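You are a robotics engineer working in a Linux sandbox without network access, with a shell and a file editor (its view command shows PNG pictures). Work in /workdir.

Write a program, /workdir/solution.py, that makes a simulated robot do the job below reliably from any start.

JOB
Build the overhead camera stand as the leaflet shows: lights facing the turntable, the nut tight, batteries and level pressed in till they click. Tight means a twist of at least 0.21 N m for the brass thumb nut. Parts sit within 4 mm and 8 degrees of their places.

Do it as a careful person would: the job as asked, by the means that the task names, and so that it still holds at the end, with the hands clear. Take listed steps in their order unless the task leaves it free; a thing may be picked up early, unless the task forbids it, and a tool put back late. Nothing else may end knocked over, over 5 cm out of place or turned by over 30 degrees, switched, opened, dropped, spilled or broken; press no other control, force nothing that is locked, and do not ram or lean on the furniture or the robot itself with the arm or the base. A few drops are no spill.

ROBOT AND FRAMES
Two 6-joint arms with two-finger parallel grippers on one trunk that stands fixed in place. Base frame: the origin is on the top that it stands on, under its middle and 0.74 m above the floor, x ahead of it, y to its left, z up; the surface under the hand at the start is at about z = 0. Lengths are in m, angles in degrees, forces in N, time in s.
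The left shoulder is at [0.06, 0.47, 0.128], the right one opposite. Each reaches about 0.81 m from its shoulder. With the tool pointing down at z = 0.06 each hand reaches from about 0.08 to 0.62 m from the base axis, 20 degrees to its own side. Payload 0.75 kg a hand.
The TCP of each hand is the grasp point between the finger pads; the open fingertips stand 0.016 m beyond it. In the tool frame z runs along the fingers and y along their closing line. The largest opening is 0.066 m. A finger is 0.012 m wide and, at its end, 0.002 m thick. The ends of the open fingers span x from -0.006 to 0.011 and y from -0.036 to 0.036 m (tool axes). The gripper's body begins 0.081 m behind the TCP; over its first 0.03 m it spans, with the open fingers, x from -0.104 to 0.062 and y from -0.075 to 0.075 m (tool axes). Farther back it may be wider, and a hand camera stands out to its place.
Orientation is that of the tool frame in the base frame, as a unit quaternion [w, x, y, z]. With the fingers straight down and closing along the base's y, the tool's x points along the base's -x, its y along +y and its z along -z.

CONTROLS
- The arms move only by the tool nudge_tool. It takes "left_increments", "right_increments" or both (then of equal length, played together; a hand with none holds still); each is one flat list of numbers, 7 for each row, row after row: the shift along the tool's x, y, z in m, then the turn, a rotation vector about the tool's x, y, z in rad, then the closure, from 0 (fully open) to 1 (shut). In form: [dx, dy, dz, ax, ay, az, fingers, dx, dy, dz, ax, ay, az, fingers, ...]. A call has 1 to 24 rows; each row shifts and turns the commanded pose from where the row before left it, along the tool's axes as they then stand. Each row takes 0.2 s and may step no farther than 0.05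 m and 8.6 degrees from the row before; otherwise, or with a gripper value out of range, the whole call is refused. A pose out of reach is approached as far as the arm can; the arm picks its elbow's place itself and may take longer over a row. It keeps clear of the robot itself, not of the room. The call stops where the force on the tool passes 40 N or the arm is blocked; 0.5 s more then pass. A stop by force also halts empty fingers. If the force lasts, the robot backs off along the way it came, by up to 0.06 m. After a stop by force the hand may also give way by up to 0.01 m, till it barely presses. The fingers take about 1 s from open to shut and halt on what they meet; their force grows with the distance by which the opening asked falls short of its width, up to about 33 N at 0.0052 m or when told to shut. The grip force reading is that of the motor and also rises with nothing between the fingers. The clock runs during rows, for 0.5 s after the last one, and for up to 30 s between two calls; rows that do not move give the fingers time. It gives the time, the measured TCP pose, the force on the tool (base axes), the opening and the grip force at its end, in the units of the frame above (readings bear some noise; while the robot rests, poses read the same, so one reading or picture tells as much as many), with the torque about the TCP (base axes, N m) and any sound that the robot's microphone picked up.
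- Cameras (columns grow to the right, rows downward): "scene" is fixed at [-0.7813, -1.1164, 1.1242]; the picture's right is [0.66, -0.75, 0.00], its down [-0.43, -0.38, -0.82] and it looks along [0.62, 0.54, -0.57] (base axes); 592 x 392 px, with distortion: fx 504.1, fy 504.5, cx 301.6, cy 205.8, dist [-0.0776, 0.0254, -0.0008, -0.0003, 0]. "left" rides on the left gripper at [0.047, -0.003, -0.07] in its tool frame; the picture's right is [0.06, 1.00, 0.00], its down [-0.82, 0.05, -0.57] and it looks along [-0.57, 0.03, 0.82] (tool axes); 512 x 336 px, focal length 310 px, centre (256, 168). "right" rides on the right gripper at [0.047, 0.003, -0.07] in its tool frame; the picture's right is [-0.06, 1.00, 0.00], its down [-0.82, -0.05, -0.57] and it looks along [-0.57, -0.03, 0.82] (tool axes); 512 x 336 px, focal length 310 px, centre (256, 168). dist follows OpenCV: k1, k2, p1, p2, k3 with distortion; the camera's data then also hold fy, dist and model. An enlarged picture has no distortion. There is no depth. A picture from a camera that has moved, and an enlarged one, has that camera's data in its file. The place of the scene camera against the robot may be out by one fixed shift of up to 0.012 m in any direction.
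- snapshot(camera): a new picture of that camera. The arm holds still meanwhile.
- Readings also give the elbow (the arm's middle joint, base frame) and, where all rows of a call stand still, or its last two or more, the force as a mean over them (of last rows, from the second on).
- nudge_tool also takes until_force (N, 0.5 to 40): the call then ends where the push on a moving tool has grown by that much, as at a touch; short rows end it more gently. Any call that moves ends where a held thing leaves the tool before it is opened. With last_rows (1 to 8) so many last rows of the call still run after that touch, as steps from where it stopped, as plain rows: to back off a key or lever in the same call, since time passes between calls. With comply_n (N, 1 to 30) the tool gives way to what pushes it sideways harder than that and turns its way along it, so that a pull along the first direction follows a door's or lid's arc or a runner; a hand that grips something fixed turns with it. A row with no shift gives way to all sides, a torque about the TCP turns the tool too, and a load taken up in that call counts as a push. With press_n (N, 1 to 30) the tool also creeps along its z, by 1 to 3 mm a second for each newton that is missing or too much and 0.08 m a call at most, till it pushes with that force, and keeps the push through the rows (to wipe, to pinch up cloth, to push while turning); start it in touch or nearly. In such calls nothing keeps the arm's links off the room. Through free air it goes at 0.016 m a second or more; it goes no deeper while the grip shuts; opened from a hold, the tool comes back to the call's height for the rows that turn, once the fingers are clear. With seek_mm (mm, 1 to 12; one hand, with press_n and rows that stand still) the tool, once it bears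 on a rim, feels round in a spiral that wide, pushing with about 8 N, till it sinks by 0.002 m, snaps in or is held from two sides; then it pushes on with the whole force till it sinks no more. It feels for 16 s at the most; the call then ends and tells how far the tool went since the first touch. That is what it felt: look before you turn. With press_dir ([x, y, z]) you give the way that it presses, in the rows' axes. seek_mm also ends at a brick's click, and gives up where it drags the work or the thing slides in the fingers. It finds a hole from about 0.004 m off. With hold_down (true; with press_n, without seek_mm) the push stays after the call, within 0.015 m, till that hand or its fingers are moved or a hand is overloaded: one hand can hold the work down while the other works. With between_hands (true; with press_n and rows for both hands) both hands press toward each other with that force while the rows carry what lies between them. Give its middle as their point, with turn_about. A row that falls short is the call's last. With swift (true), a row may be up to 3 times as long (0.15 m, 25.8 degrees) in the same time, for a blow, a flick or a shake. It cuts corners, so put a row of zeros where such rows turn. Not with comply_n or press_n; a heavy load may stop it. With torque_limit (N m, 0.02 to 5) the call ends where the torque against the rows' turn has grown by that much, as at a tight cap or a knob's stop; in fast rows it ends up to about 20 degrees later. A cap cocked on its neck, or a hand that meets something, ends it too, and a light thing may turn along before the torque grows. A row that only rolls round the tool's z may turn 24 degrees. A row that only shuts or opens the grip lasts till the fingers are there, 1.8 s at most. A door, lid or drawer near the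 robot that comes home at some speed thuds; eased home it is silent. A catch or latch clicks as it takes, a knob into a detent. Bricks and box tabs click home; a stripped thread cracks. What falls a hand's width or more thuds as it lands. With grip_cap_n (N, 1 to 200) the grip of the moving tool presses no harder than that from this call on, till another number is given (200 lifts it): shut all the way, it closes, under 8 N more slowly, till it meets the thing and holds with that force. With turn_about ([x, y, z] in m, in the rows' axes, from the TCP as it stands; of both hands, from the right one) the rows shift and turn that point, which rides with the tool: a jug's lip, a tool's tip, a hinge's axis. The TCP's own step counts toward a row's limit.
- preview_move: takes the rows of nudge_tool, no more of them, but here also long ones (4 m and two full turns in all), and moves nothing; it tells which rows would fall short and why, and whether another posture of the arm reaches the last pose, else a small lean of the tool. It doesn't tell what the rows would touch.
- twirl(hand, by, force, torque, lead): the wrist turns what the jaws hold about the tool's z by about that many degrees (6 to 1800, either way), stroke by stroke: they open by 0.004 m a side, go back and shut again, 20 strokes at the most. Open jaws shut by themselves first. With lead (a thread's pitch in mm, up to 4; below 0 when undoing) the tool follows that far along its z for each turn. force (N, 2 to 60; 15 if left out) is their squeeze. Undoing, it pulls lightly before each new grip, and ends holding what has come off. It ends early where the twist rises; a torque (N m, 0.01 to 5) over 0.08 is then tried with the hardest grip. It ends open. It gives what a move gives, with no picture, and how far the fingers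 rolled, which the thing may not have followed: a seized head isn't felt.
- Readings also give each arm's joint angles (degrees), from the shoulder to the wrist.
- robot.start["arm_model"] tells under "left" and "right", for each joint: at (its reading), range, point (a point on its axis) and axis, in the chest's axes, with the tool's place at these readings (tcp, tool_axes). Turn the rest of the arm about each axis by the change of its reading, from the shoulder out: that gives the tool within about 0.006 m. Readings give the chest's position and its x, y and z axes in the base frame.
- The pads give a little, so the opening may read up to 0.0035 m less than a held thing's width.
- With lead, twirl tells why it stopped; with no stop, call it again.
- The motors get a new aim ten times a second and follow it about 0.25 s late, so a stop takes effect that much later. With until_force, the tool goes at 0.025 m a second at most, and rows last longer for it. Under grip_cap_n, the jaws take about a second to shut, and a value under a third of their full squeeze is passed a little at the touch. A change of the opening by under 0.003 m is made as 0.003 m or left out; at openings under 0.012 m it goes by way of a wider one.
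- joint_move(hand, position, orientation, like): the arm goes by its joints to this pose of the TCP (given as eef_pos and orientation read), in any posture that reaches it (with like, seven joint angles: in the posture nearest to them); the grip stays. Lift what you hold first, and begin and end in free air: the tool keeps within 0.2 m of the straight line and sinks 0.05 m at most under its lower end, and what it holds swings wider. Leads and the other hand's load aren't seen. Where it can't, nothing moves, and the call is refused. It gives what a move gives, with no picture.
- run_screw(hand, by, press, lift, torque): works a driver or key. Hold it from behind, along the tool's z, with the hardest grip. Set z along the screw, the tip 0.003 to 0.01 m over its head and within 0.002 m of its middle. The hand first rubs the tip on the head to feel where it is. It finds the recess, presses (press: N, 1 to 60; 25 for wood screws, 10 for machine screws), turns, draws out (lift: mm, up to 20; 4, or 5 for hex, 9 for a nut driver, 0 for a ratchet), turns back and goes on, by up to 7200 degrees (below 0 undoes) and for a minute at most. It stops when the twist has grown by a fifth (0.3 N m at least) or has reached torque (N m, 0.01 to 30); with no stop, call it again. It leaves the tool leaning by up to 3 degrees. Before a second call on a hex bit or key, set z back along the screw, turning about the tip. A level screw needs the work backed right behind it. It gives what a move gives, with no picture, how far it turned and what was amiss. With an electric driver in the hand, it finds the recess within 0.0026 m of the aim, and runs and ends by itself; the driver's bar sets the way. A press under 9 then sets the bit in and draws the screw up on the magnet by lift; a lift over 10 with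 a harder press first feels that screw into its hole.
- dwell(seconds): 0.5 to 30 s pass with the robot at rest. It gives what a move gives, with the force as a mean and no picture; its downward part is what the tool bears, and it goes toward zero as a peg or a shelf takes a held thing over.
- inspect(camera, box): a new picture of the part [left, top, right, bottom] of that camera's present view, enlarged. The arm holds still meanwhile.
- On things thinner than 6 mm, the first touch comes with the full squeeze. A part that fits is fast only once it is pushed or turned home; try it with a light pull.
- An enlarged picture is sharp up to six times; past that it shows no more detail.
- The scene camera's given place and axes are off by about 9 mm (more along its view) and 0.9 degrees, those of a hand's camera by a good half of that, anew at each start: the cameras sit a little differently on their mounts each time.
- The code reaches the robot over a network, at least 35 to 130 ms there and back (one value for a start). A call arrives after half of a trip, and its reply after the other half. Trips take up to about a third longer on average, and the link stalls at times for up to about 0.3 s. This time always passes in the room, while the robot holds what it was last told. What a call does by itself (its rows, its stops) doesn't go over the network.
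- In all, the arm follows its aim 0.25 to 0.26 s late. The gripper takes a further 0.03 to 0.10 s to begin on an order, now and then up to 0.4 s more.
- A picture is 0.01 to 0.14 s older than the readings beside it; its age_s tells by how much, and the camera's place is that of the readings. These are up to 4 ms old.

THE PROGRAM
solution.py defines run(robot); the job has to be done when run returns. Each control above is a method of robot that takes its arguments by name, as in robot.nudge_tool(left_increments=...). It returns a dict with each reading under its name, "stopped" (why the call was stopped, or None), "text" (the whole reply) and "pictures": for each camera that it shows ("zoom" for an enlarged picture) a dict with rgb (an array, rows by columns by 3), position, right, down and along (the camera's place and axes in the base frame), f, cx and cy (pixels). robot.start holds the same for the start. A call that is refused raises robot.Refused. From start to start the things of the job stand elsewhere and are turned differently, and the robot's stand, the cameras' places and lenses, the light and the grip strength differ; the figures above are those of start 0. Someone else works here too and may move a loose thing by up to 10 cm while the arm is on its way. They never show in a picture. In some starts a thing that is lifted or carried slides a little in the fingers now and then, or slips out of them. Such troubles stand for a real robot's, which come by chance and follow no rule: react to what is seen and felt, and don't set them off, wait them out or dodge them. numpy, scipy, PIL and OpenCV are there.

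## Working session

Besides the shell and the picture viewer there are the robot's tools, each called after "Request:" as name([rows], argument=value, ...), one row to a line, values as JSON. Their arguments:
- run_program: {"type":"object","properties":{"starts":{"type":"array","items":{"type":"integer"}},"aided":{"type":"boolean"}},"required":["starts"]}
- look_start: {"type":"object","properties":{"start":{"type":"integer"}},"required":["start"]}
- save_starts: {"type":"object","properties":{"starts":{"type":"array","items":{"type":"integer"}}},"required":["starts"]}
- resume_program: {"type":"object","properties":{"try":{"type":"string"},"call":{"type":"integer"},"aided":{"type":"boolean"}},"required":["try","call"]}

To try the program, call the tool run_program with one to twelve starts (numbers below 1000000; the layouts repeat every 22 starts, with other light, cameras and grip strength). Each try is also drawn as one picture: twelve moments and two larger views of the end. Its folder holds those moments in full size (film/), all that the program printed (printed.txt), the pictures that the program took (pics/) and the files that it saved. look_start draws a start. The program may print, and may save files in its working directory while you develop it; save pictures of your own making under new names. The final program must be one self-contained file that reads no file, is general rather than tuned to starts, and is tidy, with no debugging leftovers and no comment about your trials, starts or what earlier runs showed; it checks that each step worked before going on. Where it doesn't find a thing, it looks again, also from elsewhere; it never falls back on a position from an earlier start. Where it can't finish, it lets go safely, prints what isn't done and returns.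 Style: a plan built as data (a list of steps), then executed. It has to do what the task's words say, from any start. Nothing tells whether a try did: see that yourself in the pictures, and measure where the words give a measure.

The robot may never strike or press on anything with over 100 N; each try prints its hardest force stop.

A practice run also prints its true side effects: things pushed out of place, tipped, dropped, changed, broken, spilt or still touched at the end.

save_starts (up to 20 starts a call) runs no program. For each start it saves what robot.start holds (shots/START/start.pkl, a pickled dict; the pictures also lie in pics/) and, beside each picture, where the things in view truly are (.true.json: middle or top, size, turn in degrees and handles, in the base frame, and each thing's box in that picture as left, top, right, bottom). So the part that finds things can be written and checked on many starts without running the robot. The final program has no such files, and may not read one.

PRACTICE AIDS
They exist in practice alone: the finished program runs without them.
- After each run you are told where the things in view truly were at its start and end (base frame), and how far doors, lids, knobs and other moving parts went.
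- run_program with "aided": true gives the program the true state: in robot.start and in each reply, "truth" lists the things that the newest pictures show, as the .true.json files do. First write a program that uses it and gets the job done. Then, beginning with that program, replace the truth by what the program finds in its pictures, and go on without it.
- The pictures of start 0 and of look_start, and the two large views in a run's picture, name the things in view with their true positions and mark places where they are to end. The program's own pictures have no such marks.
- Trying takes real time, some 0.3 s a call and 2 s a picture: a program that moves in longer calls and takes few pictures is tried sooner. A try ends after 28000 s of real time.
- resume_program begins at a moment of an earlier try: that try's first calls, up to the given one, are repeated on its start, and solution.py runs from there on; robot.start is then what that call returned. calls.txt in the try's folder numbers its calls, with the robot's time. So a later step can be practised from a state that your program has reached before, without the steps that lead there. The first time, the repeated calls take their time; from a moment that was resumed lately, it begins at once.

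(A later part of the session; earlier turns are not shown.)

```bash
cd /workdir && cat src/a_geometry.py src/b_kinematics.py src/c_shapes.py
```

```text
from collections import namedtuple
from copy import copy
from functools import cached_property
from itertools import islice, product

import cv2
import numpy as np
from scipy.optimize import least_squares
from scipy.sparse.csgraph import dijkstra
from scipy.spatial import cKDTree
from scipy.spatial.transform import Rotation

# ---------------------------------------------------------------- rigid motions (mm, degrees)

DEG = np.pi / 180
UP = np.array([0.0, 0.0, 1.0])


def unit(v):
    return v / np.maximum(np.linalg.norm(v, axis=-1, keepdims=True), 1e-12)


def grid(*axes):
    """All combinations of the given values, one to a row."""
    return np.stack(np.meshgrid(*axes, indexing="ij"), -1).reshape(-1, len(axes)).astype(float)


def shift(x=0.0, y=0.0, z=0.0):
    pose = np.zeros(np.broadcast(x, y, z).shape + (4, 4)) + np.eye(4)
    pose[..., 0, 3], pose[..., 1, 3], pose[..., 2, 3] = x, y, z
    return pose


def turn(axis, degrees):
    """A turn about the axis 'x', 'y' or 'z'."""
    j, k = {"x": (1, 2), "y": (2, 0), "z": (0, 1)}[axis]
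    angle = np.asarray(degrees) * DEG
    pose = np.zeros(angle.shape + (4, 4)) + np.eye(4)
    pose[..., j, j] = pose[..., k, k] = np.cos(angle)
    pose[..., k, j], pose[..., j, k] = np.sin(angle), -np.sin(angle)
    return pose


def motion(step):
    """The pose for a shift step[:3] and a rotation vector step[3:]."""
    step = np.asarray(step, float)
    pose = shift(*step.T[:3])
    pose[..., :3, :3] = Rotation.from_rotvec(step[..., 3:], degrees=True).as_matrix()
    return pose


def step_of(pose):
    """The inverse of motion()."""
    return np.concatenate([pose[..., :3, 3], Rotation.from_matrix(pose[..., :3, :3]).as_rotvec(degrees=True)], -1)


def inverse(pose):
    back = np.zeros_like(pose) + np.eye(4)
    back[..., :3, :3] = np.swapaxes(pose[..., :3, :3], -1, -2)
    back[..., :3, 3:] = -back[..., :3, :3] @ pose[..., :3, 3:]
    return back


def carry(pose, points):
    offset = pose[..., None, :3, 3] if np.ndim(points) > 1 else pose[..., :3, 3]
    return points @ np.swapaxes(pose[..., :3, :3], -1, -2) + offset


def gap_between(a, b):
    """Distance and angle between poses."""
    cos = (np.sum(a[..., :3, :3] * b[..., :3, :3], (-2, -1)) - 1) / 2
    return np.linalg.norm((a - b)[..., :3, 3], axis=-1), np.arccos(np.clip(cos, -1, 1)) / DEG


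def heading(pose):
    return np.arctan2(pose[..., 1, 0], pose[..., 0, 0]) / DEG


def lean(pose):
    return np.arccos(np.clip(pose[..., 2, 2], -1, 1)) / DEG


def adjoint(pose):
    """Maps a small step in a frame's own axes to the same step in the outer frame."""
    rot, (x, y, z) = pose[:3, :3], pose[:3, 3]
    out = np.zeros((6, 6))
    out[:3, :3] = out[3:, 3:] = rot
    out[:3, 3:] = np.array([[0, -z, y], [z, 0, -x], [-y, x, 0]]) @ rot * DEG
    return out
# ---------------------------------------------------------------- arm kinematics

UPPER_ARM, ELBOW_OFFSET, FOREARM, HAND_LENGTH = 300.0, 60.0, 300.0, 200.0
LINKS = shift(x=[0, 0, ELBOW_OFFSET, 0, 0, 0], z=[0, 0, UPPER_ARM, FOREARM, 0, 0])
DOWN = turn("y", 180)


def pose_from_reading(reading, hand):
    w, x, y, z = reading[hand + "_orientation"]
    pose = shift(*np.array(reading[hand + "_eef_pos"]) * 1000)
    pose[:3, :3] = Rotation.from_quat([x, y, z, w]).as_matrix()
    return pose


class Kinematics:
    """Six joints: waist, shoulder, elbow, forearm roll, wrist pitch and wrist roll."""

    def __init__(self, start, hand):
        model = start["arm_model"][hand]
        self.shoulder = (np.array(start["chest position"]) + model["point"][1]) * 1000
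        self.sense = np.array([model["axis"][0][2], 1, 1] * 2)[[0, 1, 2, 3, 4, 0]]
        self.limits = np.array(model["range"])[[0, 1, 3, 4, 5, 6]]

    def chain(self, joints):
        """The frames after each joint, and last the tool's."""
        pose, frames = shift(*self.shoulder), []
        for link, axis, angle in zip(LINKS, "zyyzyz", np.moveaxis(joints * self.sense, -1, 0)):
            pose = pose @ link @ turn(axis, angle)
            frames.append(pose)
        return frames + [pose @ shift(z=HAND_LENGTH)]

    def forward(self, joints):
        return self.chain(joints)[-1]

    def solve(self, pose):
        """The joints for tool poses, with the elbow up and the wrist bent forward; stretched where out of reach."""
        x, y, z = np.moveaxis(pose[..., :3, 3] - HAND_LENGTH * pose[..., :3, 2] - self.shoulder, -1, 0)
        upper, crook = np.hypot(UPPER_ARM, ELBOW_OFFSET), np.arctan2(ELBOW_OFFSET, UPPER_ARM)
        bend = np.arccos(np.clip((x * x + y * y + z * z - upper ** 2 - FOREARM ** 2) / (2 * upper * FOREARM), -1, 1))
        rise = np.arctan2(np.hypot(x, y), z) - np.arctan2(FOREARM * np.sin(bend), upper + FOREARM * np.cos(bend))
        wrist = inverse(turn("z", np.arctan2(y, x) / DEG) @ turn("y", (rise + bend) / DEG)) @ pose
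        angles = [np.arctan2(y, x), rise - crook, bend + crook, np.arctan2(wrist[..., 1, 2], wrist[..., 0, 2]),
                  np.arccos(np.clip(wrist[..., 2, 2], -1, 1)), np.arctan2(wrist[..., 2, 1], -wrist[..., 2, 0])]
        return np.stack(angles, -1) / DEG * self.sense

    def leeway(self, joints):
        """Degrees left to the nearest joint stop, stretched elbow or straight wrist."""
        low = np.maximum(self.limits[:, 0], [-150, -180, 22, -110, 14, -180])
        high = np.minimum(self.limits[:, 1], [150, 180, 180, 110, 180, 180])
        return np.min(np.minimum(joints - low, high - joints) * [1, 1, 0.5, 1, 0.5, 1], -1)
# ---------------------------------------------------------------- solids and their edges

Edges = namedtuple("Edges", "point along face_a face_b fillet line length")


def join_edges(parts):
    lines = np.cumsum([0] + [e.line.max(initial=-1) + 1 for e in parts])
    parts = [e._replace(line=e.line + first) for e, first in zip(parts, lines)]
    return Edges(*(np.concatenate(field) for field in zip(*parts)))


def pick_edges(edges, keep):
    return Edges(*(field[keep] for field in edges))


def straight_edge(start, end, face_a, face_b, fillet, spacing):
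    length = np.linalg.norm(end - start)
    count = int(np.clip(round(length / spacing + 0.013), 3, 120))
    share = (np.arange(count)[:, None] + 0.5) / count
    ones = np.ones((count, 1))
    return Edges(start + share * (end - start), ones * unit(end - start), ones * face_a, ones * face_b,
                 np.full(count, float(fillet)), np.zeros(count, int), np.full(count, length / count))


class Solid:
    """A convex prism between two outlines, or an upright cylinder, less its holes."""

    def __init__(self, low, high, radius=0.0, holes=(), fillet=0.0):
        self.low, self.high = np.array(low, float), np.array(high, float)
        self.radius, self.holes, self.fillet = radius, holes, fillet
        if radius:
            self.normals = np.array([[0, 0, -1.0], [0, 0, 1.0]])
            self.offsets = np.array([-self.low[2], self.high[2]])
            return
        low, high = self.low, self.high
        ahead = np.roll(low, -1, 0) + np.roll(high, -1, 0) - low - high
        normals = np.vstack([np.cross(ahead, high - low), np.cross(low[1] - low[0], low[2] - low[1]),
                             np.cross(high[1] - high[0], high[2] - high[1])])
        anchors = np.vstack([low, low[:1], high[:1]])
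        outward = np.sign(np.sum(normals * (anchors - (low + high).mean(0) / 2), 1))
        self.normals = unit(normals) * outward[:, None]
        self.offsets = np.sum(self.normals * anchors, 1)

    def outside(self, points):
        """Roughly how far points lie outside, holes not counted; below zero inside."""
        depth = (points @ self.normals.T - self.offsets).max(-1)
        if self.radius:
            depth = np.maximum(depth, np.linalg.norm(points[..., :2] - self.low[:2], axis=-1) - self.radius)
        return depth

    def distance(self, points):
        depth = self.outside(points)
        for hole in self.holes:
            depth = np.maximum(depth, -hole.outside(points))
        return depth

    def span(self, starts, rays):
        """Where rays enter and leave, in ray lengths."""
        rate = rays @ self.normals.T
        rate[np.abs(rate) < 1e-9] = 1e-9
        cross = (self.offsets - starts @ self.normals.T) / rate
        enter, leave = np.where(rate < 0, cross, -9).max(1), np.where(rate > 0, cross, 9).min(1)
        if self.radius:
            off, flat = starts[:, :2] - self.low[:2], rays[:, :2]
            a, b = np.sum(flat * flat, 1) + 1e-9, np.sum(off * flat, 1)
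            square = b * b - a * (np.sum(off * off, 1) - self.radius ** 2)
            root = np.sqrt(np.maximum(square, 0))
            enter = np.maximum(enter, np.where(square > 0, (-b - root) / a, 9))
            leave = np.minimum(leave, (-b + root) / a)
        return enter, leave

    def meets(self, starts, rays):
        """The share of each ray after which it meets the solid; 1 where it doesn't."""
        enter, leave = self.span(starts, rays)
        enter, leave = np.maximum(enter, 0), np.minimum(leave, 1)
        for hole in self.holes:
            first, last = hole.span(starts, rays)
            enter = np.where(first < enter + 2e-4, np.maximum(enter, last), enter)
        return np.where(leave > enter + 2e-4, enter, 1)

    def edges(self, spacing):
        if self.radius:
            count = 8 * max(3, round(2 * np.pi * self.radius / spacing / 8))
            angle = 2 * np.pi * (np.arange(count) + 0.5) / count
            out = np.c_[np.cos(angle), np.sin(angle), np.zeros(count)]
            return [Edges(end + self.radius * out, np.cross([0, 0, 1], out), out, np.tile(cap, (count, 1)),
                          np.full(count, float(self.fillet)), np.arange(count) * 8 // count,
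                          np.full(count, 2 * np.pi * self.radius / count))
                    for end, cap in zip((self.low, self.high), self.normals)]
        found, sides = [], len(self.low)
        for i in range(sides):
            j = (i + 1) % sides
            for start, end, other in ((self.low[i], self.low[j], sides), (self.high[i], self.high[j], sides + 1),
                                      (self.low[j], self.high[j], j)):
                found.append(straight_edge(start, end, self.normals[i], self.normals[other], self.fillet, spacing))
        return found

    def hole_edges(self, spacing):
        """The rims and inner corners of the holes."""
        found = []
        for hole in self.holes:
            low, high = hole.low.copy(), hole.high.copy()
            low[..., 2] = np.maximum(low[..., 2], self.low[..., 2].min())
            high[..., 2] = np.minimum(high[..., 2], self.high[..., 2].max())
            found += Solid(low, high, hole.radius).edges(spacing)
        return found

    def flanks(self, eye, spacing):
        """A cylinder's two outline edges as seen from eye."""
        off = np.r_[eye[:2] - self.low[:2], 0]
        away = np.linalg.norm(off)
        if away < 1.05 * self.radius:
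            return []
        cos = self.radius / away
        outs = [cos * off / away + side * np.sqrt(1 - cos ** 2) * np.cross([0, 0, 1], off / away) for side in (-1, 1)]
        return [straight_edge(self.low + self.radius * out, self.high + self.radius * out, out, out, 0, spacing)
                for out in outs]


def prism(outline, z, at=(0, 0), yaw=0, **more):
    place = shift(*at) @ turn("z", yaw)
    return Solid(*(carry(place, np.c_[outline, np.full(len(outline), level)]) for level in z), **more)


def box(wide, deep, z, **more):
    return prism(np.array([[-1, -1], [1, -1], [1, 1], [-1, 1]]) * [wide / 2, deep / 2], z, **more)


def taper(low, high, **more):
    """A solid between two level rectangles, each given as (x from, x to, y from, y to, z)."""
    return Solid(*([[x0, y0, z], [x1, y0, z], [x1, y1, z], [x0, y1, z]] for x0, x1, y0, y1, z in (low, high)), **more)


def cylinder(diameter, z, at=(0, 0), **more):
    return Solid([*at, z[0]], [*at, z[1]], diameter / 2, **more)


def pocket(block, wide, deep, z, lead_in=0.0, **place):
    """Solids for block(z, holes) with an open-topped pocket whose mouth is chamfered by lead_in."""
    low, floor, top = z
    hole = box(wide, deep, (floor, top + 9), **place)
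    if not lead_in:
        return [block((low, top), [hole])]
    throat = box(wide, deep, (top - lead_in, top), **place)
    mouth = box(wide + 2 * lead_in, deep + 2 * lead_in, (top - lead_in, top), **place)
    return [block((low, top - lead_in), [hole]), block((top - lead_in, top), [Solid(throat.low, mouth.high)])]


def socket(wide, deep, wall, z, lead_in=0.0, **place):
    """A pocket with walls round it, from z[0] up to z[-1]."""
    def block(span, holes):
        return box(wide + 2 * wall, deep + 2 * wall, span, holes=holes, **place)
    return pocket(block, wide, deep, (z[0], z[-2], z[-1]), lead_in, **place)


def mark(solid):
    """The outline of a solid's top, as a line drawn on a flat face."""
    edges = join_edges(solid.edges(1.0)[1::3])
    return edges._replace(face_a=edges.face_b)


class Shape:
    """A union of solids, with the points of its true edges."""

    def __init__(self, *solids, spacing=1.0, marks=()):
        self.solids, self.spacing = solids, spacing
        self.candidates = join_edges([e for s in solids for e in s.edges(spacing) + s.hole_edges(spacing)])
        self.edges = self.true_edges(self.candidates)
        if marks:
            self.edges = join_edges([self.edges, *marks])
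        self.low, self.high = self.candidates.point.min(0), self.candidates.point.max(0)
        self.middle, self.reach = (self.low + self.high) / 2, np.linalg.norm(self.high - self.low) / 2
        self.corners = grid(*zip(self.low, self.high))

    def box_distance(self, points):
        x, y, z = np.moveaxis(np.maximum(self.low - points, points - self.high), -1, 0)
        most = np.maximum(np.maximum(x, y), z)
        return np.where(most < 0, most, np.sqrt(np.maximum(x, 0) ** 2 + np.maximum(y, 0) ** 2 + np.maximum(z, 0) ** 2))

    def distance(self, points):
        return np.min([s.distance(points) for s in self.solids], 0)

    def true_edges(self, edges):
        """Keeps the points where the union has a corner, and gives them that corner's outward faces."""
        angle = np.arange(24) * 15 * DEG
        first, second = edges.face_a, np.cross(edges.along, edges.face_a)

        def around(by):
            return first * np.cos(by)[..., None] + second * np.sin(by)[..., None]

        filled = np.array([self.distance(edges.point + 0.15 * around(a + 7.5 * DEG)) < 0 for a in angle]).T
        begins, ends = filled & ~np.roll(filled, 1, 1), ~filled & np.roll(filled, 1, 1)
        edges = edges._replace(face_a=around(angle[begins.argmax(1)] - 90 * DEG),
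                               face_b=around(angle[ends.argmax(1)] + 90 * DEG),
                               fillet=np.where(filled.sum(1) < 8, edges.fillet, 0))
        keep = (begins.sum(1) == 1) & (np.abs(filled.sum(1) - 12) > 1)
        keep[cKDTree(edges.point).query_pairs(0.02, output_type="ndarray")[:, 1]] = False
        return pick_edges(edges, keep)

    def facing(self, eye):
        """The edges that face eye, moved to where their rounding makes them appear, and which are outlines."""
        edges = join_edges([self.edges] + [e for s in self.solids if s.radius for e in s.flanks(eye, self.spacing)])
        ray = unit(eye - edges.point)
        sees_a, sees_b = np.sum(ray * edges.face_a, 1) > -1e-6, np.sum(ray * edges.face_b, 1) > -1e-6
        outline = (sees_a != sees_b) | (np.sum(edges.face_a * edges.face_b, 1) > 0.999)
        out = edges.face_a + edges.face_b
        across = unit(np.cross(ray, edges.along))
        across *= np.sign(np.sum(across * out, 1))[:, None]
        surface = np.where(outline[:, None], across, unit(out))
        shown = edges.point + edges.fillet[:, None] * (surface - out)
        return edges, shown, outline, sees_a | sees_b

    def meets(self, starts, rays):
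        met = np.ones(len(starts))
        share = np.clip(np.sum((self.middle - starts) * rays, 1) / np.sum(rays * rays, 1), 0, 1)
        near = np.linalg.norm(starts + share[:, None] * rays - self.middle, axis=1) < self.reach
        if near.any():
            met[near] = np.min([s.meets(starts[near], rays[near]) for s in self.solids], 0)
        return met

    def blocks(self, starts, rays):
        return self.meets(starts, rays) < 1

    @cached_property
    def patches(self):
        """Points spread over the surface, and for each the area that it stands for, as an outward vector."""
        size, points, areas = self.high - self.low, [], []
        counts = np.ceil(size / np.sqrt(size @ np.roll(size, 1) / 70))
        for axis in np.vstack([np.eye(3), -np.eye(3)]):
            cells = np.where(axis, 1, counts)
            starts = self.low + size * ((grid(*map(np.arange, cells)) + 0.5) / cells + axis)
            met = self.meets(starts, np.tile(-2 * axis * size, (len(starts), 1)))
            points += list((starts - 2 * met[:, None] * axis * size)[met < 1])
            areas += [axis * np.prod(np.where(axis, 1, size / cells))] * np.sum(met < 1)
        return np.array(points), np.array(areas)


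class Cloud:
    """Points that stand for a moving body; it reaches pad beyond them."""

    def __init__(self, points, pad):
        self.points, self.pad = points, pad
        self.middle = (points.min(0) + points.max(0)) / 2
        self.reach = np.linalg.norm(points - self.middle, axis=1).max() + pad


def skin(solid, spacing, pad):
    """A cloud over the faces of a four-sided solid."""
    corners = np.array([solid.low, solid.high])[:, [0, 1, 3, 2]].reshape(2, 2, 2, 3)
    lengths = [np.linalg.norm(np.diff(corners, axis=k), axis=-1).max() for k in range(3)]
    share = grid(*(np.linspace(0, 1, int(length / spacing) + 2) for length in lengths))
    share = share[np.any(share % 1 == 0, 1)]
    return Cloud(np.einsum("in,jn,kn,ijkc->nc", *([1 - s, s] for s in share.T), corners), pad)


def room_between(movers, obstacles, room):
    """Lowers room to the clearances between (cloud, poses) and (shape, pose or poses); below zero they collide."""
    middles = np.stack([carry(poses, cloud.middle) for cloud, poses in movers], 1)
    reaches = np.array([cloud.reach for cloud, _ in movers])
    for shape, pose in obstacles:
        back = inverse(pose)
        beyond = shape.box_distance(carry(back, middles)) - reaches
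        for k in np.flatnonzero(np.any(beyond < room[:, None], 0)):
            (cloud, poses), near = movers[k], (beyond[:, k] < room) & (room > -5)
            if near.any():
                points = carry((back[near] if back.ndim > 2 else back) @ poses[near], cloud.points)
                gaps = shape.box_distance(points)
                close = gaps < room[near, None] + cloud.pad
                if close.any():
                    gaps[close] = np.maximum(gaps[close], shape.distance(points[close]))
                    room[near] = np.minimum(room[near], gaps.min(1) - cloud.pad)
    return room
```

```bash
cd /workdir && cat src/d_parts.py src/p_plan.py
```

```text
# ---------------------------------------------------------------- the robot's links

PAD = np.array([3.6, 0.0, 11.0])
WIDEST = 66.0
FINGER_CUTS = [(-20, 20, 6, 24, -81), (-29, 29, 6, 24, -54), (-17.8, 17.9, 4.4, 21.2, -30),
               (-7.6, 12.1, 1.6, 9.3, -2), (-1.2, 8.5, -0.1, 1.9, 15.6)]


def finger(side):
    cuts = [(x0, x1, side * y0, side * y1, z) for x0, x1, y0, y1, z in FINGER_CUTS]
    return Shape(*map(taper, cuts, cuts[1:]))


FINGERS = {side: finger(side) for side in (-1, 1)}
HAND = Shape(box(44, 150, (-105, -78)), box(56, 56, (-165, -105)), box(84, 48, (-140, -86), at=(-66, 0)),
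             box(42, 30, (-105, -68), at=(42, 0)), box(60, 80, (-225, -165)), spacing=8)
LOWER_ARM = Shape(box(40, 40, (40, 170)), box(60, 80, (170, 325)), box(70, 90, (-40, 40)), spacing=8)
TOP_ARM = Shape(box(30, 30, (70, 270)), box(50, 80, (-40, 70)), box(100, 90, (270, 330), at=(35, 0)), spacing=8)
FOOT = Shape(cylinder(120, (0, 75)), cylinder(205, (0, 14)), box(110, 110, (0, 70), at=(-140, 0)), spacing=8)
MAST = Shape(cylinder(105, (0, 105)), taper((-20, 30, -22, 22, 90), (-180, -130, -22, 22, 560)),
             box(130, 130, (540, 760), at=(-120, 0)), spacing=8)
FINGER_CLOUDS = {side: list(map(skin, shape.solids, (14, 11, 7, 4), (5, 3, 1, 0))) for side, shape in FINGERS.items()}
HAND_CLOUDS = [skin(solid, 16, 7) for solid in HAND.solids]
LOWER_ARM_CLOUDS = [skin(solid, 24, 12) for solid in LOWER_ARM.solids]
TOP_ARM_CLOUDS = [skin(solid, 24, 12) for solid in TOP_ARM.solids[::2]]

# ---------------------------------------------------------------- the parts, each upright as it is built in

# A paint is a mean and a spread of brightness, warmth and greenness, as logarithms relative to the table's colour.
BEIGE = (-0.02, 0.0, 0.004), (0.24, 0.02, 0.012)
SLATE = (-0.38, -0.22, -0.033), (0.22, 0.022, 0.012)
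BLACK = (-1.25, -0.15, -0.033), (0.3, 0.055, 0.02)
WHITE = (-0.05, -0.095, -0.017), (0.35, 0.025, 0.012)
STEEL = (-0.35, -0.1, -0.012), (0.4, 0.08, 0.018)
WOOD = (-0.48, 0.38, 0.02), (0.22, 0.08, 0.022)
SKY = (-0.45, -0.48, 0.0), (0.33, 0.08, 0.02)
ORANGE = (-0.65, 0.86, -0.06), (0.35, 0.18, 0.04)
TEAL = (-0.5, -0.68, 0.24), (0.3, 0.14, 0.055)
BLUE = (-0.65, -0.8, -0.06), (0.3, 0.15, 0.025)
BRASS = (-0.4, 0.82, 0.27), (0.5, 0.24, 0.06)
SCREEN = (-0.6, -0.39, -0.03), (0.25, 0.055, 0.015)
BRASS_GLARE = (0.35, 0.35, 0.2), (0.2, 0.18, 0.06)
LIME = (-0.2, 0.46, 0.45), (0.28, 0.15, 0.11)
LIME_GLARE = (0.2, 0.06, 0.15), (0.15, 0.1, 0.06)

ACROSS = {"x": turn("z", 90), "y": np.eye(4), "z": turn("x", 90)}


def grips(across, width, pads, cost=0.0, tilts=range(-180, 180, 15), short=0.0):
    """(tool pose, width, cost) for jaws that close along an axis at each of the pad points, or short of them."""
    return [(shift(*pad) @ ACROSS[across] @ DOWN @ turn("y", tilt) @ turn("z", flip) @ shift(*-PAD - short * UP),
             width, cost + 0.4 * rank) for rank, pad in enumerate(pads) for tilt in tilts for flip in (0, 180)]


class Kind:
    """A kind of thing. It looks the same after each of its twins; it may be set down in each of its rests."""

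    def __init__(self, name, paints, shape, folds=1, holds=(), rests=(np.eye(4),), either_end=False):
        self.name, self.paints, self.shape = name, paints, shape
        self.twins = turn("z", np.arange(folds) * 360 / folds)
        if either_end:
            self.twins = np.concatenate([self.twins, self.twins @ shift(z=shape.high[2]) @ turn("y", 180)])
        self.rests = [self.resting(rest) for rest in rests]
        points = shape.edges.point
        self.cloud = Cloud(points[np.unique(np.round(points / 8), axis=0, return_index=True)[1]], 3)
        self.grips, self.widths, self.grip_costs = map(np.array, zip(*holds)) if holds else [None] * 3

    def resting(self, rotation):
        """The pose in which it stands on the table's origin, so turned."""
        x, y, _ = carry(rotation, self.shape.middle)
        return shift(-x, -y, -carry(rotation, self.shape.edges.point)[:, 2].min()) @ rotation


def sheet_of(name, paint, wide, high):
    pads = [(x * (wide / 2 - 9), 0, high - drop) for drop, across in ((8, (0, 1, -1)), (30, (1, -1))) for x in across]
    return Kind(name, [paint], Shape(box(wide, 4, (0, high), fillet=0.4)), 2,
                grips("y", 4, pads, tilts=range(-120, 121, 15)), rests=())


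LYING = turn("x", 90)
PIN, PLATE_TOP = (0, -27.5), 11
BASE = Kind("stand base", [SLATE, BLACK], Shape(
    box(299.4, 204.4, (3, 11), fillet=0.3), cylinder(10, (11, 17), at=PIN),
    *socket(20.65, 20.65, 2.95, (11, 61), 1.5, at=(0, 77.5)),
    *(solid for side in (-1, 1) for solid in socket(12.75, 12.75, 2.85, (11, 36), 1.5, at=(side * 125, -27.5))
      + socket(61.9, 5.1, 2.95, (11, 25), 1.5, at=(side * 72, 52.5), yaw=-side * 35)),
    spacing=1.5, marks=[mark(cylinder(6, (17, 19), at=PIN))]), rests=())
TURNTABLE = Kind("turntable", [WHITE], Shape(
    cylinder(110, (10, 28), holes=[cylinder(103.6, (13, 40))], fillet=0.3), cylinder(30, (0, 10)), spacing=1.5),
    24, grips("y", 3.2, [(0, 53.4, 20)], tilts=(-30, -15, 0, 15, 30)))
WHITE_CARD = sheet_of("white bounce card", WHITE, 60, 85)
BLACK_CARD = sheet_of("black bounce card", BLACK, 60, 85)
DIFFUSER = sheet_of("daylight diffuser", SKY, 48, 64)
POST = Kind("light post", [STEEL], Shape(box(12, 12, (0, 80), fillet=0.7)), 4,
            grips("y", 12, [(0, 0, z) for z in (62, 42, 22)], short=2.5), rests=[LYING], either_end=True)
LIGHT = Kind("panel light", [ORANGE], Shape(
    box(56, 26, (0, 50), fillet=0.6), *socket(31.3, 15.05, 2.9, (0, 5, 36), 1.5, at=(0, -23.5)),
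    box(56.4, 8.4, (0, 5.2), at=(0, 17.2)),
    *(solid for side in (-1, 1) for solid in (box(2.4, 3.8, (5.2, 40), at=(side * 27, 16.9)),
                                              box(7.9, 2.6, (5.2, 40), at=(side * 24.25, 20.1))))),
    1, grips("x", 56, [(0, -1, 28)]) + grips("z", 50, [(0, 0, 25)], 1))
BATTERY = Kind("light battery", [TEAL], Shape(box(30, 14, (0, 56), fillet=1)), 2,
               grips("x", 30, [(0, 0, 43)], short=2.5), rests=[np.eye(4), LYING], either_end=True)
COLUMN = Kind("camera column", [STEEL], Shape(
    box(20, 20, (0, 161.5), fillet=0.8), box(14.2, 14.2, (161.5, 172.6), fillet=0.5),
    cylinder(7.8, (172.6, 187), fillet=0.8)), 4, grips("y", 20, [(0, 0, z) for z in (142, 110, 80)]), rests=[LYING])
BRACKET = Kind("camera arm", [BLUE], Shape(
    box(30, 96, (0, 12), at=(0, 32), holes=[box(14.75, 14.75, (-1, 30))]),
    cylinder(25, (12, 17), at=(0, 50), holes=[cylinder(18.95, (0, 30), at=(0, 50))]),
    *(box(64, 50, z, at=(0, 105), holes=[cylinder(bore, (-1, 30), at=(0, 105))])
      for z, bore in (((0, 10.5), 31.6), ((10.5, 12), 35.2))),
    *socket(57.6, 39.5, 2.85, (12, 18), 1.5, at=(0, 105))), 1, grips("x", 30, [(0, 64, 6), (0, 32, 6)], short=2))
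NUT_FLATS = 27
NUT = Kind("brass thumb nut", [BRASS, BRASS_GLARE], Shape(
    prism(14 * turn("z", np.arange(15, 360, 30))[:, :2, 0], (4, 16), holes=[cylinder(8.5, (-1, 20))]),
    cylinder(16, (0, 4)), spacing=0.7), 12, grips("y", NUT_FLATS, [(0, 0, 10.5)]))
CAMERA = Kind("small camera", [BLACK, SCREEN], Shape(
    box(56, 38, (22, 50), fillet=2), cylinder(28.7, (0, 22)),
    marks=[mark(cylinder(12.6, (49, 50))), mark(box(44.9, 29.3, (49, 50)))]), 2,
    grips("y", 38, [(0, 0, 38)]) + grips("x", 56, [(0, 0, 38)], 0.6))
LEVEL = Kind("bubble level", [LIME, LIME_GLARE], Shape(
    cylinder(18, (0, 16), fillet=1), spacing=0.7, marks=[mark(cylinder(ring, (15, 16))) for ring in (8.15, 4.04)]),
    12, grips("y", 18, [(0, 0, 11.5)]))
BLOCK = Kind("post block", [WOOD], Shape(box(160, 60, (0, 30), holes=[
    box(hole, hole, (6, 40), at=(x, 0)) for x, hole in ((-55, 16.8), (0, 24.9), (55, 16.8))]), spacing=1.5), 2)
RACK = Kind("card rack", [WOOD], Shape(box(80, 170, (0, 26), holes=[
    box(wide, 8, (6, 40), at=(0, y)) for y, wide in ((-66, 52.5), (-22, 52.5), (22, 63.8), (66, 63.8))]), spacing=1.5))
LEAFLET = Kind("leaflet", [WHITE], Shape(taper((-210, 210, 0, 3, 0), (-210, 210, 135, 138, 265)),
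                                         box(420, 180, (0, 2), at=(0, 93)), spacing=4))
# ---------------------------------------------------------------- the plan

Step = namedtuple("Step", "title kind on seat mouth finish catch", defaults=[None, 0])
PLAN = [
    Step("turntable", TURNTABLE, "base", shift(*PIN, 11), 8),
    Step("white card", WHITE_CARD, "base", shift(-72, 52.5, 11) @ turn("z", 35), 14),
    Step("black card", BLACK_CARD, "base", shift(72, 52.5, 11) @ turn("z", -35), 14),
    Step("left post", POST, "base", shift(-125, -27.5, 11), 25),
    Step("right post", POST, "base", shift(125, -27.5, 11), 25),
    Step("left light", LIGHT, "left post", shift(z=64) @ turn("z", -90), 16),
    Step("right light", LIGHT, "right post", shift(z=64) @ turn("z", 90), 16),
    Step("left diffuser", DIFFUSER, "left light", shift(0, 15.9, 5.2), 45),
    Step("right diffuser", DIFFUSER, "right light", shift(0, 15.9, 5.2), 45),
    Step("left battery", BATTERY, "left light", shift(0, -23.5, 5), 31, "click", 13),
    Step("right battery", BATTERY, "right light", shift(0, -23.5, 5), 31, "click", 13),
    Step("column", COLUMN, "base", shift(0, 77.5, 11), 50),
    Step("arm", BRACKET, "column", shift(z=161.5) @ turn("z", 180), 26),
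    Step("nut", NUT, "column", shift(z=173.5), 13.5, "tighten", 6.5),
    Step("camera", CAMERA, "arm", shift(0, 105, -10), 22),
    Step("level", LEVEL, "arm", shift(0, 50, 12), 5, "click", 3),
]
```

```bash
cd /workdir && cat src/e_vision.py src/f_arm.py
```

```text
# ---------------------------------------------------------------- pictures and model fitting

DIRECTIONS = 12


def told_camera(data):
    """A camera's pose as the robot gives it."""
    pose = shift(*np.array(data["position"]) * 1000)
    pose[:3, :3] = Rotation.from_matrix(np.c_[data["right"], data["down"], data["along"]]).as_matrix()
    return pose


class Picture:
    """An undistorted picture, taken by an arm from the frame eye; bodies are the robot's links as they stood."""

    def __init__(self, data, arm, eye, bodies=()):
        self.rgb, self.arm, self.eye, self.bodies = np.asarray(data["rgb"]), arm, eye, bodies
        self.f, self.centre = data["f"], np.array([data["cx"], data["cy"]]) - 0.5
        self.size = np.array(self.rgb.shape[1::-1])

    @cached_property
    def smooth(self):
        return cv2.GaussianBlur(16 * np.sqrt(self.rgb.astype(np.float32) + 12), (0, 0), 0.7)

    def project(self, points):
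        return self.centre + self.f * points[..., :2] / np.maximum(points[..., 2:], 1)

    def rays(self, pixels):
        return np.concatenate([(pixels - self.centre) / self.f, np.ones(pixels.shape[:-1] + (1,))], -1)

    def shows(self, pixels, margin=0):
        return np.all((pixels >= margin) & (pixels <= self.size - 1 - margin), -1)

    def colours(self, pixels):
        """The smoothed colours at pixels of shape (rows, columns, 2)."""
        return cv2.remap(self.smooth, pixels.astype(np.float32), None, cv2.INTER_CUBIC, borderMode=cv2.BORDER_REPLICATE)

    @cached_property
    def distances(self):
        """For each direction of an edge's normal, every pixel's distance from the nearest such edge."""
        soft = cv2.GaussianBlur(self.smooth, (0, 0), 0.9)
        dx, dy = cv2.Scharr(soft, -1, 1, 0), cv2.Scharr(soft, -1, 0, 1)
        xx, xy, yy = (dx * dx).mean(2), (dx * dy).mean(2), (dy * dy).mean(2)
        angle, steep = 0.5 * np.arctan2(2 * xy, xx - yy), np.sqrt(xx + yy)
        noise = max(np.percentile(steep, 35), 5)
        thin = cv2.Canny((steep * np.cos(angle)).astype(np.int16), (steep * np.sin(angle)).astype(np.int16),
                         2.5 * noise, 4.5 * noise, L2gradient=True) > 0
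        off = [np.abs((angle * DIRECTIONS / np.pi - k + DIRECTIONS / 2) % DIRECTIONS - DIRECTIONS / 2)
               for k in range(DIRECTIONS)]
        return np.array([cv2.distanceTransform((~(thin & (o < 1.3))).astype(np.uint8), cv2.DIST_L2, 3) for o in off],
                        np.float16)


def spread(doubt, pivot=np.eye(4)):
    """The covariance of a pose that is unsure by three shifts and three turns in the frame pivot."""
    root = adjoint(pivot) * np.maximum(doubt, 1e-3)
    return root @ root.T


class Frame:
    """A pose on a parent frame. With a doubt (a covariance in its own axes), pictures may correct it."""

    def __init__(self, pose, doubt=None, parent=None):
        self.anchor(pose, doubt, parent)

    def anchor(self, pose, doubt=None, parent=None):
        self.pose = self.expected = pose
        self.doubt = self.cov = doubt
        self.parent = parent

    def outer(self):
        return self.parent.world() if self.parent else np.eye(4)

    def world(self):
        return self.outer() @ self.pose

    def lineage(self):
        return [self] + (self.parent.lineage() if self.parent else [])


Trace = namedtuple("Trace", "point pixel normal length weight line outline index")


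class Sighting:
    """A shape at a frame, as one picture shows it. One that isn't fitted only hides others."""

    def __init__(self, picture, shape, frame, fitted=True):
        self.picture, self.shape, self.frame, self.fitted = picture, shape, frame, fitted
        self.trace, self.support, self.seen = None, 0.0, 0.0

    def pose(self):
        return inverse(self.picture.eye.world()) @ self.frame.world()

    def sense(self, frame):
        """1 where the shape moves with frame, -1 where the camera does, 0 where both or neither do."""
        return (frame in self.frame.lineage()) - (frame in self.picture.eye.lineage())

    def find_trace(self, others=()):
        """Works out which of the shape's edge points show in the picture."""
        pose, picture = self.pose(), self.picture
        eye = inverse(pose)[:3, 3]
        edges, shown, outline, faces = self.shape.facing(eye)
        ahead = carry(pose, shown)
        index = np.flatnonzero(faces & (ahead[:, 2] > 15) & picture.shows(picture.project(ahead), 3))
        starts = edges.point[index] + 0.12 * (edges.face_a + edges.face_b)[index]
        hidden = self.shape.blocks(starts, eye - starts)
        for other in others:
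            if other is not self and other.picture is picture:
                back = inverse(other.pose())
                starts_there = carry(back @ pose, starts + 0.3 * unit(eye - starts))
                hidden |= other.shape.blocks(starts_there, back[:3, 3] - starts_there)
        index = index[~hidden]
        pixel = picture.project(ahead[index])
        run = 10 * (picture.project(carry(pose, shown[index] + 0.1 * edges.along[index])) - pixel)
        normal = unit(run)[:, ::-1] * [1, -1]
        weight = length = np.linalg.norm(run, axis=1) * edges.length[index]
        line, outline = edges.line[index], outline[index]
        if len(index) > 1:
            a, b = cKDTree(pixel).query_pairs(np.clip(np.median(weight), 3.0, 8.0), output_type="ndarray").T
            crowded = ((line[a] != line[b]) & (np.abs(np.sum(normal[a] * normal[b], 1)) > 0.95)
                       & (np.abs(np.sum((pixel[a] - pixel[b]) * normal[a], 1)) < 2.6)
                       & (np.linalg.norm(shown[index[a]] - shown[index[b]], axis=1) > 1.2 * self.shape.spacing))
            close = np.zeros(len(index), bool)
            close[a[crowded]] = close[b[crowded]] = True
            weight = weight * np.where(close, np.where(outline, 0.5, 0.2), 1)
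        weight = weight * np.where(outline, 1, 0.4)
        self.trace = Trace(shown[index], pixel, normal, length, weight, line, outline, index)
        return self.trace

    def match(self, radius):
        """For each traced point, how far along its normal the picture's edge lies, and how clear that edge is."""
        trace = self.trace
        pixel = self.picture.project(carry(self.pose(), trace.point))
        reach = int(radius * 2) + 4
        across = np.arange(-reach, reach + 1) / 2
        centres = pixel[:, None] + across[:, None] * trace.normal[:, None]
        side = (trace.normal[:, ::-1] * [1, -1] * np.clip(trace.length, 0.5, 6)[:, None] / 3)[:, None]
        profile = sum(self.picture.colours(centres + k * side) for k in (-1, 0, 1)) / 3
        slope = profile[:, 2:] - profile[:, :-2]
        total, count = slope.copy(), np.ones(len(slope))
        for k in range(1, int(np.clip(5 / np.median(trace.length), 1, 4)) + 1):
            joined = (trace.line[k:] == trace.line[:-k]) & (trace.index[k:] - trace.index[:-k] == k)
            total[k:] += slope[:-k] * joined[:, None, None]
            total[:-k] += slope[k:] * joined[:, None, None]
            count[k:] += joined
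            count[:-k] += joined
        steep = np.sqrt(np.mean(total ** 2, 2)) / count[:, None]
        before, here, after = steep[:, :-2], steep[:, 1:-1], steep[:, 2:]
        offset = across[2:-2] + 0.25 * (before - after) / np.minimum(before - 2 * here + after, -1e-6)
        clear = np.where((here >= before) & (here > after), here ** 2 / (here ** 2 + 1.2 ** 2), 0)
        best = np.argmax(clear * np.sqrt(here) * np.exp(-2 * (across[2:-2] / radius) ** 2), 1)
        rows = np.arange(len(best))
        return np.clip(offset[rows, best], -radius - 1, radius + 1), clear[rows, best]

    def slopes(self, frame):
        """How each traced point moves along its normal with a frame's six coordinates."""
        ahead, normal = carry(self.pose(), self.trace.point), self.trace.normal
        push = np.c_[normal, -np.sum(normal * ahead[:, :2], 1) / ahead[:, 2]] * self.picture.f / ahead[:, 2:]
        camera = inverse(frame.world()) @ self.picture.eye.world()
        push = push @ camera[:3, :3].T
        return self.sense(frame) * np.c_[push, np.cross(carry(camera, ahead), push) * DEG]

    def weights(self, offset, clear, tolerance):
        """Inverse variances of the matches; the points of one edge count for little more than one."""
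        trace = self.trace
        weight = trace.weight * clear * np.where(trace.outline, 1, 1.5 / tolerance) / (1 + (offset / tolerance) ** 2) ** 2
        length = np.bincount(trace.line, trace.length)[trace.line]
        spread = np.hypot(0.25, 0.08 * self.picture.f / carry(self.pose(), trace.point)[:, 2])
        return weight / (20 + length / 2) / spread ** 2

    def likeness(self, frame, poses, blur):
        """For poses of a frame, the length of traced edge that lies on like edges of the picture."""
        trace, picture = self.trace, self.picture
        moves = frame.outer() @ poses @ inverse(frame.world())
        poses = inverse(picture.eye.world()) @ (moves if self.sense(frame) > 0 else inverse(moves)) @ self.frame.world()
        some = slice(None, None, max(1, len(trace.point) // 160))
        pixel = picture.project(carry(poses, trace.point[some]))
        way = np.round(np.arctan2(trace.normal[some, 1], trace.normal[some, 0]) * DIRECTIONS / np.pi).astype(int)
        column, row = np.clip(np.round(pixel), 0, picture.size - 1).astype(int).transpose(2, 0, 1)
        near = 1 / (1 + (picture.distances[way % DIRECTIONS, row, column].astype(float) / blur) ** 2)
        return np.where(picture.shows(pixel), near, 0.2) @ trace.weight[some] * some.step


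def search(frame, sightings, tries=400):
    """Moves one frame, within its doubt, to where the pictures' edges agree best with the shapes."""
    rng = np.random.default_rng(0)
    mine = [s for s in sightings if s.fitted and s.sense(frame) and len(s.find_trace(sightings).point) > 3]
    if not mine:
        return
    root = np.linalg.cholesky(frame.doubt)
    sway = max(np.sqrt(np.average(np.sum((s.slopes(frame) @ root) ** 2, 1), weights=s.trace.weight)) for s in mine)
    length = sum(s.trace.weight.sum() for s in mine)
    home = np.linalg.solve(root, step_of(inverse(frame.expected) @ frame.pose))
    guesses, width = np.vstack([home, 1.3 * rng.standard_normal((3 * tries, 6))]), 0.6
    while True:
        blur, poses = max(1.2, 0.5 * width * sway), frame.expected @ motion(guesses @ root.T)
        score = sum(s.likeness(frame, poses, blur) for s in mine) - 0.003 * length * np.sum(guesses ** 2, 1)
        order = np.argsort(-score)
        if width * sway < 1.0:
            frame.pose = poses[order[0]]
            return
        elite, width = guesses[order[:tries // 14]], 0.6 * width
        parents = elite[rng.integers(len(elite), size=(3, tries))]
        mixed = parents[0] + rng.uniform(0, 0.7, (tries, 1)) * (parents[1] - parents[2])
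        guesses = np.vstack([elite, mixed + 0.6 * width * rng.standard_normal((tries, 6))])


def doubted_frames(sightings):
    return list(dict.fromkeys(frame for s in sightings if s.fitted
                              for frame in s.frame.lineage() + s.picture.eye.lineage() if frame.doubt is not None))


def refine(sightings, radii=(5, 4, 3, 2.5, 2, 2)):
    """Adjusts all doubted frames together so that the shapes' edges lie on the pictures' edges."""
    fitted, frames = [s for s in sightings if s.fitted], doubted_frames(sightings)
    place = {frame: slice(6 * i, 6 * i + 6) for i, frame in enumerate(frames)}
    for round_, radius in enumerate(radii):
        normal, pull = np.zeros((6 * len(place),) * 2), np.zeros(6 * len(place))
        for frame, at in place.items():
            normal[at, at] = np.linalg.inv(frame.doubt)
            pull[at] = normal[at, at] @ step_of(inverse(frame.pose) @ frame.expected)
        for s in fitted:
            if round_ in (0, len(radii) // 2):
                s.find_trace(sightings)
            s.seen, s.support = s.trace.weight.sum(), 0.0
            if len(s.trace.point) < 4:
                continue
            offset, clear = s.match(radius)
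            s.support = np.average(clear / (1 + (offset / 1.2) ** 4), weights=s.trace.weight)
            weight, slope = s.weights(offset, clear, 0.6 * radius), np.zeros((len(offset), len(pull)))
            for frame in filter(s.sense, place):
                slope[:, place[frame]] = s.slopes(frame)
            normal += slope.T @ (slope * weight[:, None])
            pull += slope.T @ (weight * offset)
        cov = np.linalg.inv(normal)
        for frame, at in place.items():
            frame.pose, frame.cov = frame.pose @ motion((cov @ pull)[at]), cov[at, at]


def fit(sightings, orders):
    """Searches frames in each of the orders, refines each outcome and keeps the one that the pictures bear out best."""
    frames, outcomes = doubted_frames(sightings), []
    start = [frame.pose for frame in frames]
    for order in orders:
        for frame, pose in zip(frames, start):
            frame.pose = pose
        for frame, some in order:
            search(frame, some)
        refine(sightings, (5, 4, 3, 2.5, 2, 2) if order else (10, 8, 6, 5, 4, 3, 2.5, 2))
        steps = [step_of(inverse(frame.expected) @ frame.pose) for frame in frames]
        surprise = sum(step @ np.linalg.solve(frame.doubt, step) for frame, step in zip(frames, steps))
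        score = sum((s.support - 0.3) * s.seen for s in sightings) - 3 * surprise
        outcomes.append((score, [frame.pose for frame in frames]))
    for frame, pose in zip(frames, max(outcomes, key=lambda outcome: outcome[0])[1]):
        frame.pose = pose
    refine(sightings, (2, 2))


def support_of(frame, sightings):
    """The share of a frame's traced edge that the pictures bear out, and that edge's length in pixels."""
    mine = [s for s in sightings if s.frame is frame and s.fitted]
    seen = sum(s.seen for s in mine)
    return sum(s.support * s.seen for s in mine) / max(seen, 1), seen
# ---------------------------------------------------------------- one arm with its hand and camera

HAND_DOUBT = spread((2, 2, 2, 0.4, 0.4, 0.4))
PARKED = np.array([6.0, -30, 100, 0, 80, 0])
FRICTION = np.array([0.13, 0.5, 0.55, 0.2, 0.15, 0.5])
HARDEST_PUSH = 33.0
STIFFNESS = np.array([2500, 4700, 4200, 1200, 1500, 500])  # N mm for each degree


class Trouble(Exception):
    """Something went wrong that another try may mend."""


class Failure(Exception):
    """The job can't be finished."""


class Arm:
    """Knows where its hand truly is: the motors' angles plus fixed offsets, corrected locally by pictures.

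    The joints trail their orders. So each order leads the goal by the friction, in degrees, and by a learnt bias.
    """

    def __init__(self, robot, hand):
        self.robot, self.hand, self.peer, self.held = robot, hand, None, None
        self.kinematics = Kinematics(robot.start, hand)
        self.aim = pose_from_reading(robot.start, hand)
        self.mount = inverse(self.aim) @ told_camera(robot.start["pictures"][hand])
        self.whole, self.table_tone = Picture(robot.start["pictures"][hand], self, None), np.zeros(3)
        self.offsets, self.bias, self.play, self.strain = np.zeros((4, 6))
        self.motors = self.goal = self.kinematics.solve(self.aim)
        self.frame, self.friction, self.closure, self.clicks = Frame(self.aim), FRICTION, 0.0, 0
        self.note(robot.start)

    def note(self, reply):
        drift = self.drift()
        self.motors = self.kinematics.solve(pose_from_reading(reply, self.hand))
        self.gap = reply[self.hand + "_finger_gap"] * 1000
        self.force, self.torque = np.array(reply[self.hand + "_wrist_force"]), np.array(reply[self.hand + "_torque"])
        self.frame.anchor(drift @ self.kinematics.forward(self.joints()), HAND_DOUBT)

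    def moved(self, reply):
        """Takes in the reply to a move. Earlier pictures keep the frame that the hand had then."""
        self.frame = copy(self.frame)
        if self.held:
            self.held.parent = self.frame
        self.clicks += any(sound in reply["text"].partition("heard:")[2] for sound in ("snap", "click"))
        self.note(reply)
        self.peer.note(reply)

    def joints(self):
        return self.motors + self.offsets

    def drift(self):
        return self.frame.pose @ inverse(self.kinematics.forward(self.joints()))

    def joints_for(self, pose):
        return self.kinematics.solve(inverse(self.drift()) @ pose)

    def goal_pose(self):
        return self.drift() @ self.kinematics.forward(self.goal)

    def leeway(self, joints):
        return np.minimum(self.kinematics.leeway(joints), self.kinematics.leeway(joints - self.offsets))

    def bodies(self):
        """(shape, frame) for each link."""
        chain = self.kinematics.chain(self.joints())
        return [(FINGERS[side], Frame(shift(y=side * self.gap / 2), parent=self.frame)) for side in FINGERS] + [
            (HAND, self.frame), (LOWER_ARM, Frame(chain[2])), (TOP_ARM, Frame(chain[1]))]

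    def order(self, joints):
        self.play, self.goal = np.clip(self.play + (joints - self.goal) / 0.2, -1, 1), joints
        return joints - self.offsets + self.bias + self.play * self.friction + self.strain

    def reset_aim(self, joints):
        """Goes a short way in free air by an absolute order, so that the commanded pose is known."""
        pose = self.kinematics.forward(self.order(joints))
        self.moved(self.robot.joint_move(hand=self.hand, position=(pose[:3, 3] / 1000).tolist(),
                                         orientation=np.roll(Rotation.from_matrix(pose[:3, :3]).as_quat(), 1).tolist()))
        self.aim = pose

    def send(self, poses, **options):
        """Commands these poses, one to a row. Tells why it was stopped, if it was."""
        for first in range(0, len(poses), 24):
            aims = np.concatenate([[self.aim], poses[first:first + 24]])
            steps = step_of(inverse(aims[:-1]) @ aims[1:]) * np.repeat([0.001, DEG], 3)
            rows = np.c_[steps.round(7), np.full(len(steps), self.closure)]
            reply = self.robot.nudge_tool(**{self.hand + "_increments": rows.ravel().tolist()}, **options)
            self.aim = aims[-1]
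            self.moved(reply)
            stopped = reply["stopped"] or ("out of reach" if "out of reach" in reply["text"] else None)
            if stopped or "press_n" in options:
                self.aim, self.goal = pose_from_reading(reply, self.hand), self.joints()
                return stopped
        return None

    def follow(self, path, stride=45.0, **options):
        """Moves through joint angles, in rows that the robot takes."""
        orders, poses = [self.kinematics.solve(self.aim), *map(self.order, path)], []
        for here, there in zip(orders, orders[1:]):
            rows = 1
            while True:
                stretch = self.kinematics.forward(np.linspace(here, there, rows + 1))
                distance, angle = gap_between(stretch[:-1], stretch[1:])
                if distance.max() < stride and angle.max() < 8.3 and np.abs(there - here).max() < 12 * rows:
                    break
                rows += 1
            poses += list(stretch[1:])
        return self.send(poses, **options)

    def move(self, path, stride=45.0):
        stopped = self.follow(path, stride)
        if stopped:
            raise Trouble(f"the {self.hand} arm was stopped ({stopped})")

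    def learn(self, gain):
        """Corrects the bias by what the last move through free air missed."""
        self.bias = np.clip(self.bias + gain * np.clip(self.goal - self.joints(), -2.5, 2.5), -6, 6)

    def line(self, start, end, stride):
        """Joint angles along a straight line, with both its ends."""
        step = step_of(inverse(start) @ end)
        rows = int(max(np.linalg.norm(step[:3]) / stride, np.linalg.norm(step[3:]) / 4)) + 1
        path = self.joints_for(start @ motion(np.linspace(0, 1, rows + 1)[:, None] * step))
        if self.leeway(path).min() < min(-3, self.leeway(self.goal) - 1) or np.abs(path - self.goal).max() > 90:
            raise Trouble(f"the {self.hand} arm can't reach there")
        return path

    def glide(self, pose, stride=8.0):
        path = self.line(self.goal_pose(), pose, stride)
        self.move([0.8 * path[0] + 0.2 * path[1], *path[1:]])

    def run_in(self, start, end, slack=0.7):
        """Runs along a line. Each joint first takes up its slack, which makes the run much the same each time.

        Tells by how much more each joint trailed than its friction accounts for.
        """
        path = self.line(start, end, 5.0)
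        back = np.where(path[0] < path[-1], -slack, slack)
        self.move([path[0] + back])
        play, miss = self.play, self.goal - self.joints()
        self.move([path[0] + back / 2, *path])
        return (self.play - play) / 4 * (self.goal - self.joints() - miss)

    def settle(self, start, end, tip, tolerance, tries=4):
        """Repeats a run through free air until the hand's point tip ends where it should, sideways above all."""
        way = unit((end - start)[:3, 3])
        for gain in (0.9, 0.7, 0.5, 0.5, 0.5, 0.5)[:tries]:
            friction = np.clip(self.friction + 0.5 * self.run_in(start, end), 0.6 * FRICTION, 2.4 * FRICTION)
            self.friction, self.bias = friction, self.bias - self.play * (friction - self.friction)
            miss = carry(self.frame.pose, tip) - carry(end, tip)
            close = np.linalg.norm(miss - 0.6 * (miss @ way) * way) < tolerance
            self.learn(0.5 if close else gain)
            if close:
                return

    def lean_on(self, tip, force):
        """From now on, orders lead the goal by as much as makes the hand's point tip push with that force."""
        chain = self.kinematics.chain(self.goal)
        levers = [np.cross(frame[:3, axis], carry(chain[-1], tip) - frame[:3, 3])
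                  for frame, axis in zip(chain, (2, 1, 1, 2, 1, 2))]
        self.strain = self.kinematics.sense * (np.array(levers) @ force) / STIFFNESS

    def press(self, tip):
        """Pushes the hand's point tip straight down, harder and harder, till something clicks. Tells whether it did."""
        start, clicks, aside = self.frame.pose, self.clicks, np.zeros(3)
        for force in range(10, 64, 4):
            clicked = self.clicks > clicks
            self.lean_on(tip, aside - force * UP)
            stopped = self.follow([self.joints_for(start)] * 3)
            gone = carry(self.frame.pose, tip) - carry(start, tip)
            aside[:2] = np.clip(aside[:2] - 0.5 * gone[:2], -6, 6)
            if clicked or stopped or self.force[2] > HARDEST_PUSH or np.linalg.norm(gone[:2]) > 12:
                break
        self.strain = np.zeros(6)
        self.follow([self.joints_for(shift(z=gone[2] + 1.5) @ start)] * 2)
        return self.clicks > clicks

    def set_jaws(self, gap):
        self.closure = float(np.clip(1 - gap / WIDEST, 0, 1))
        self.send([self.aim])
```

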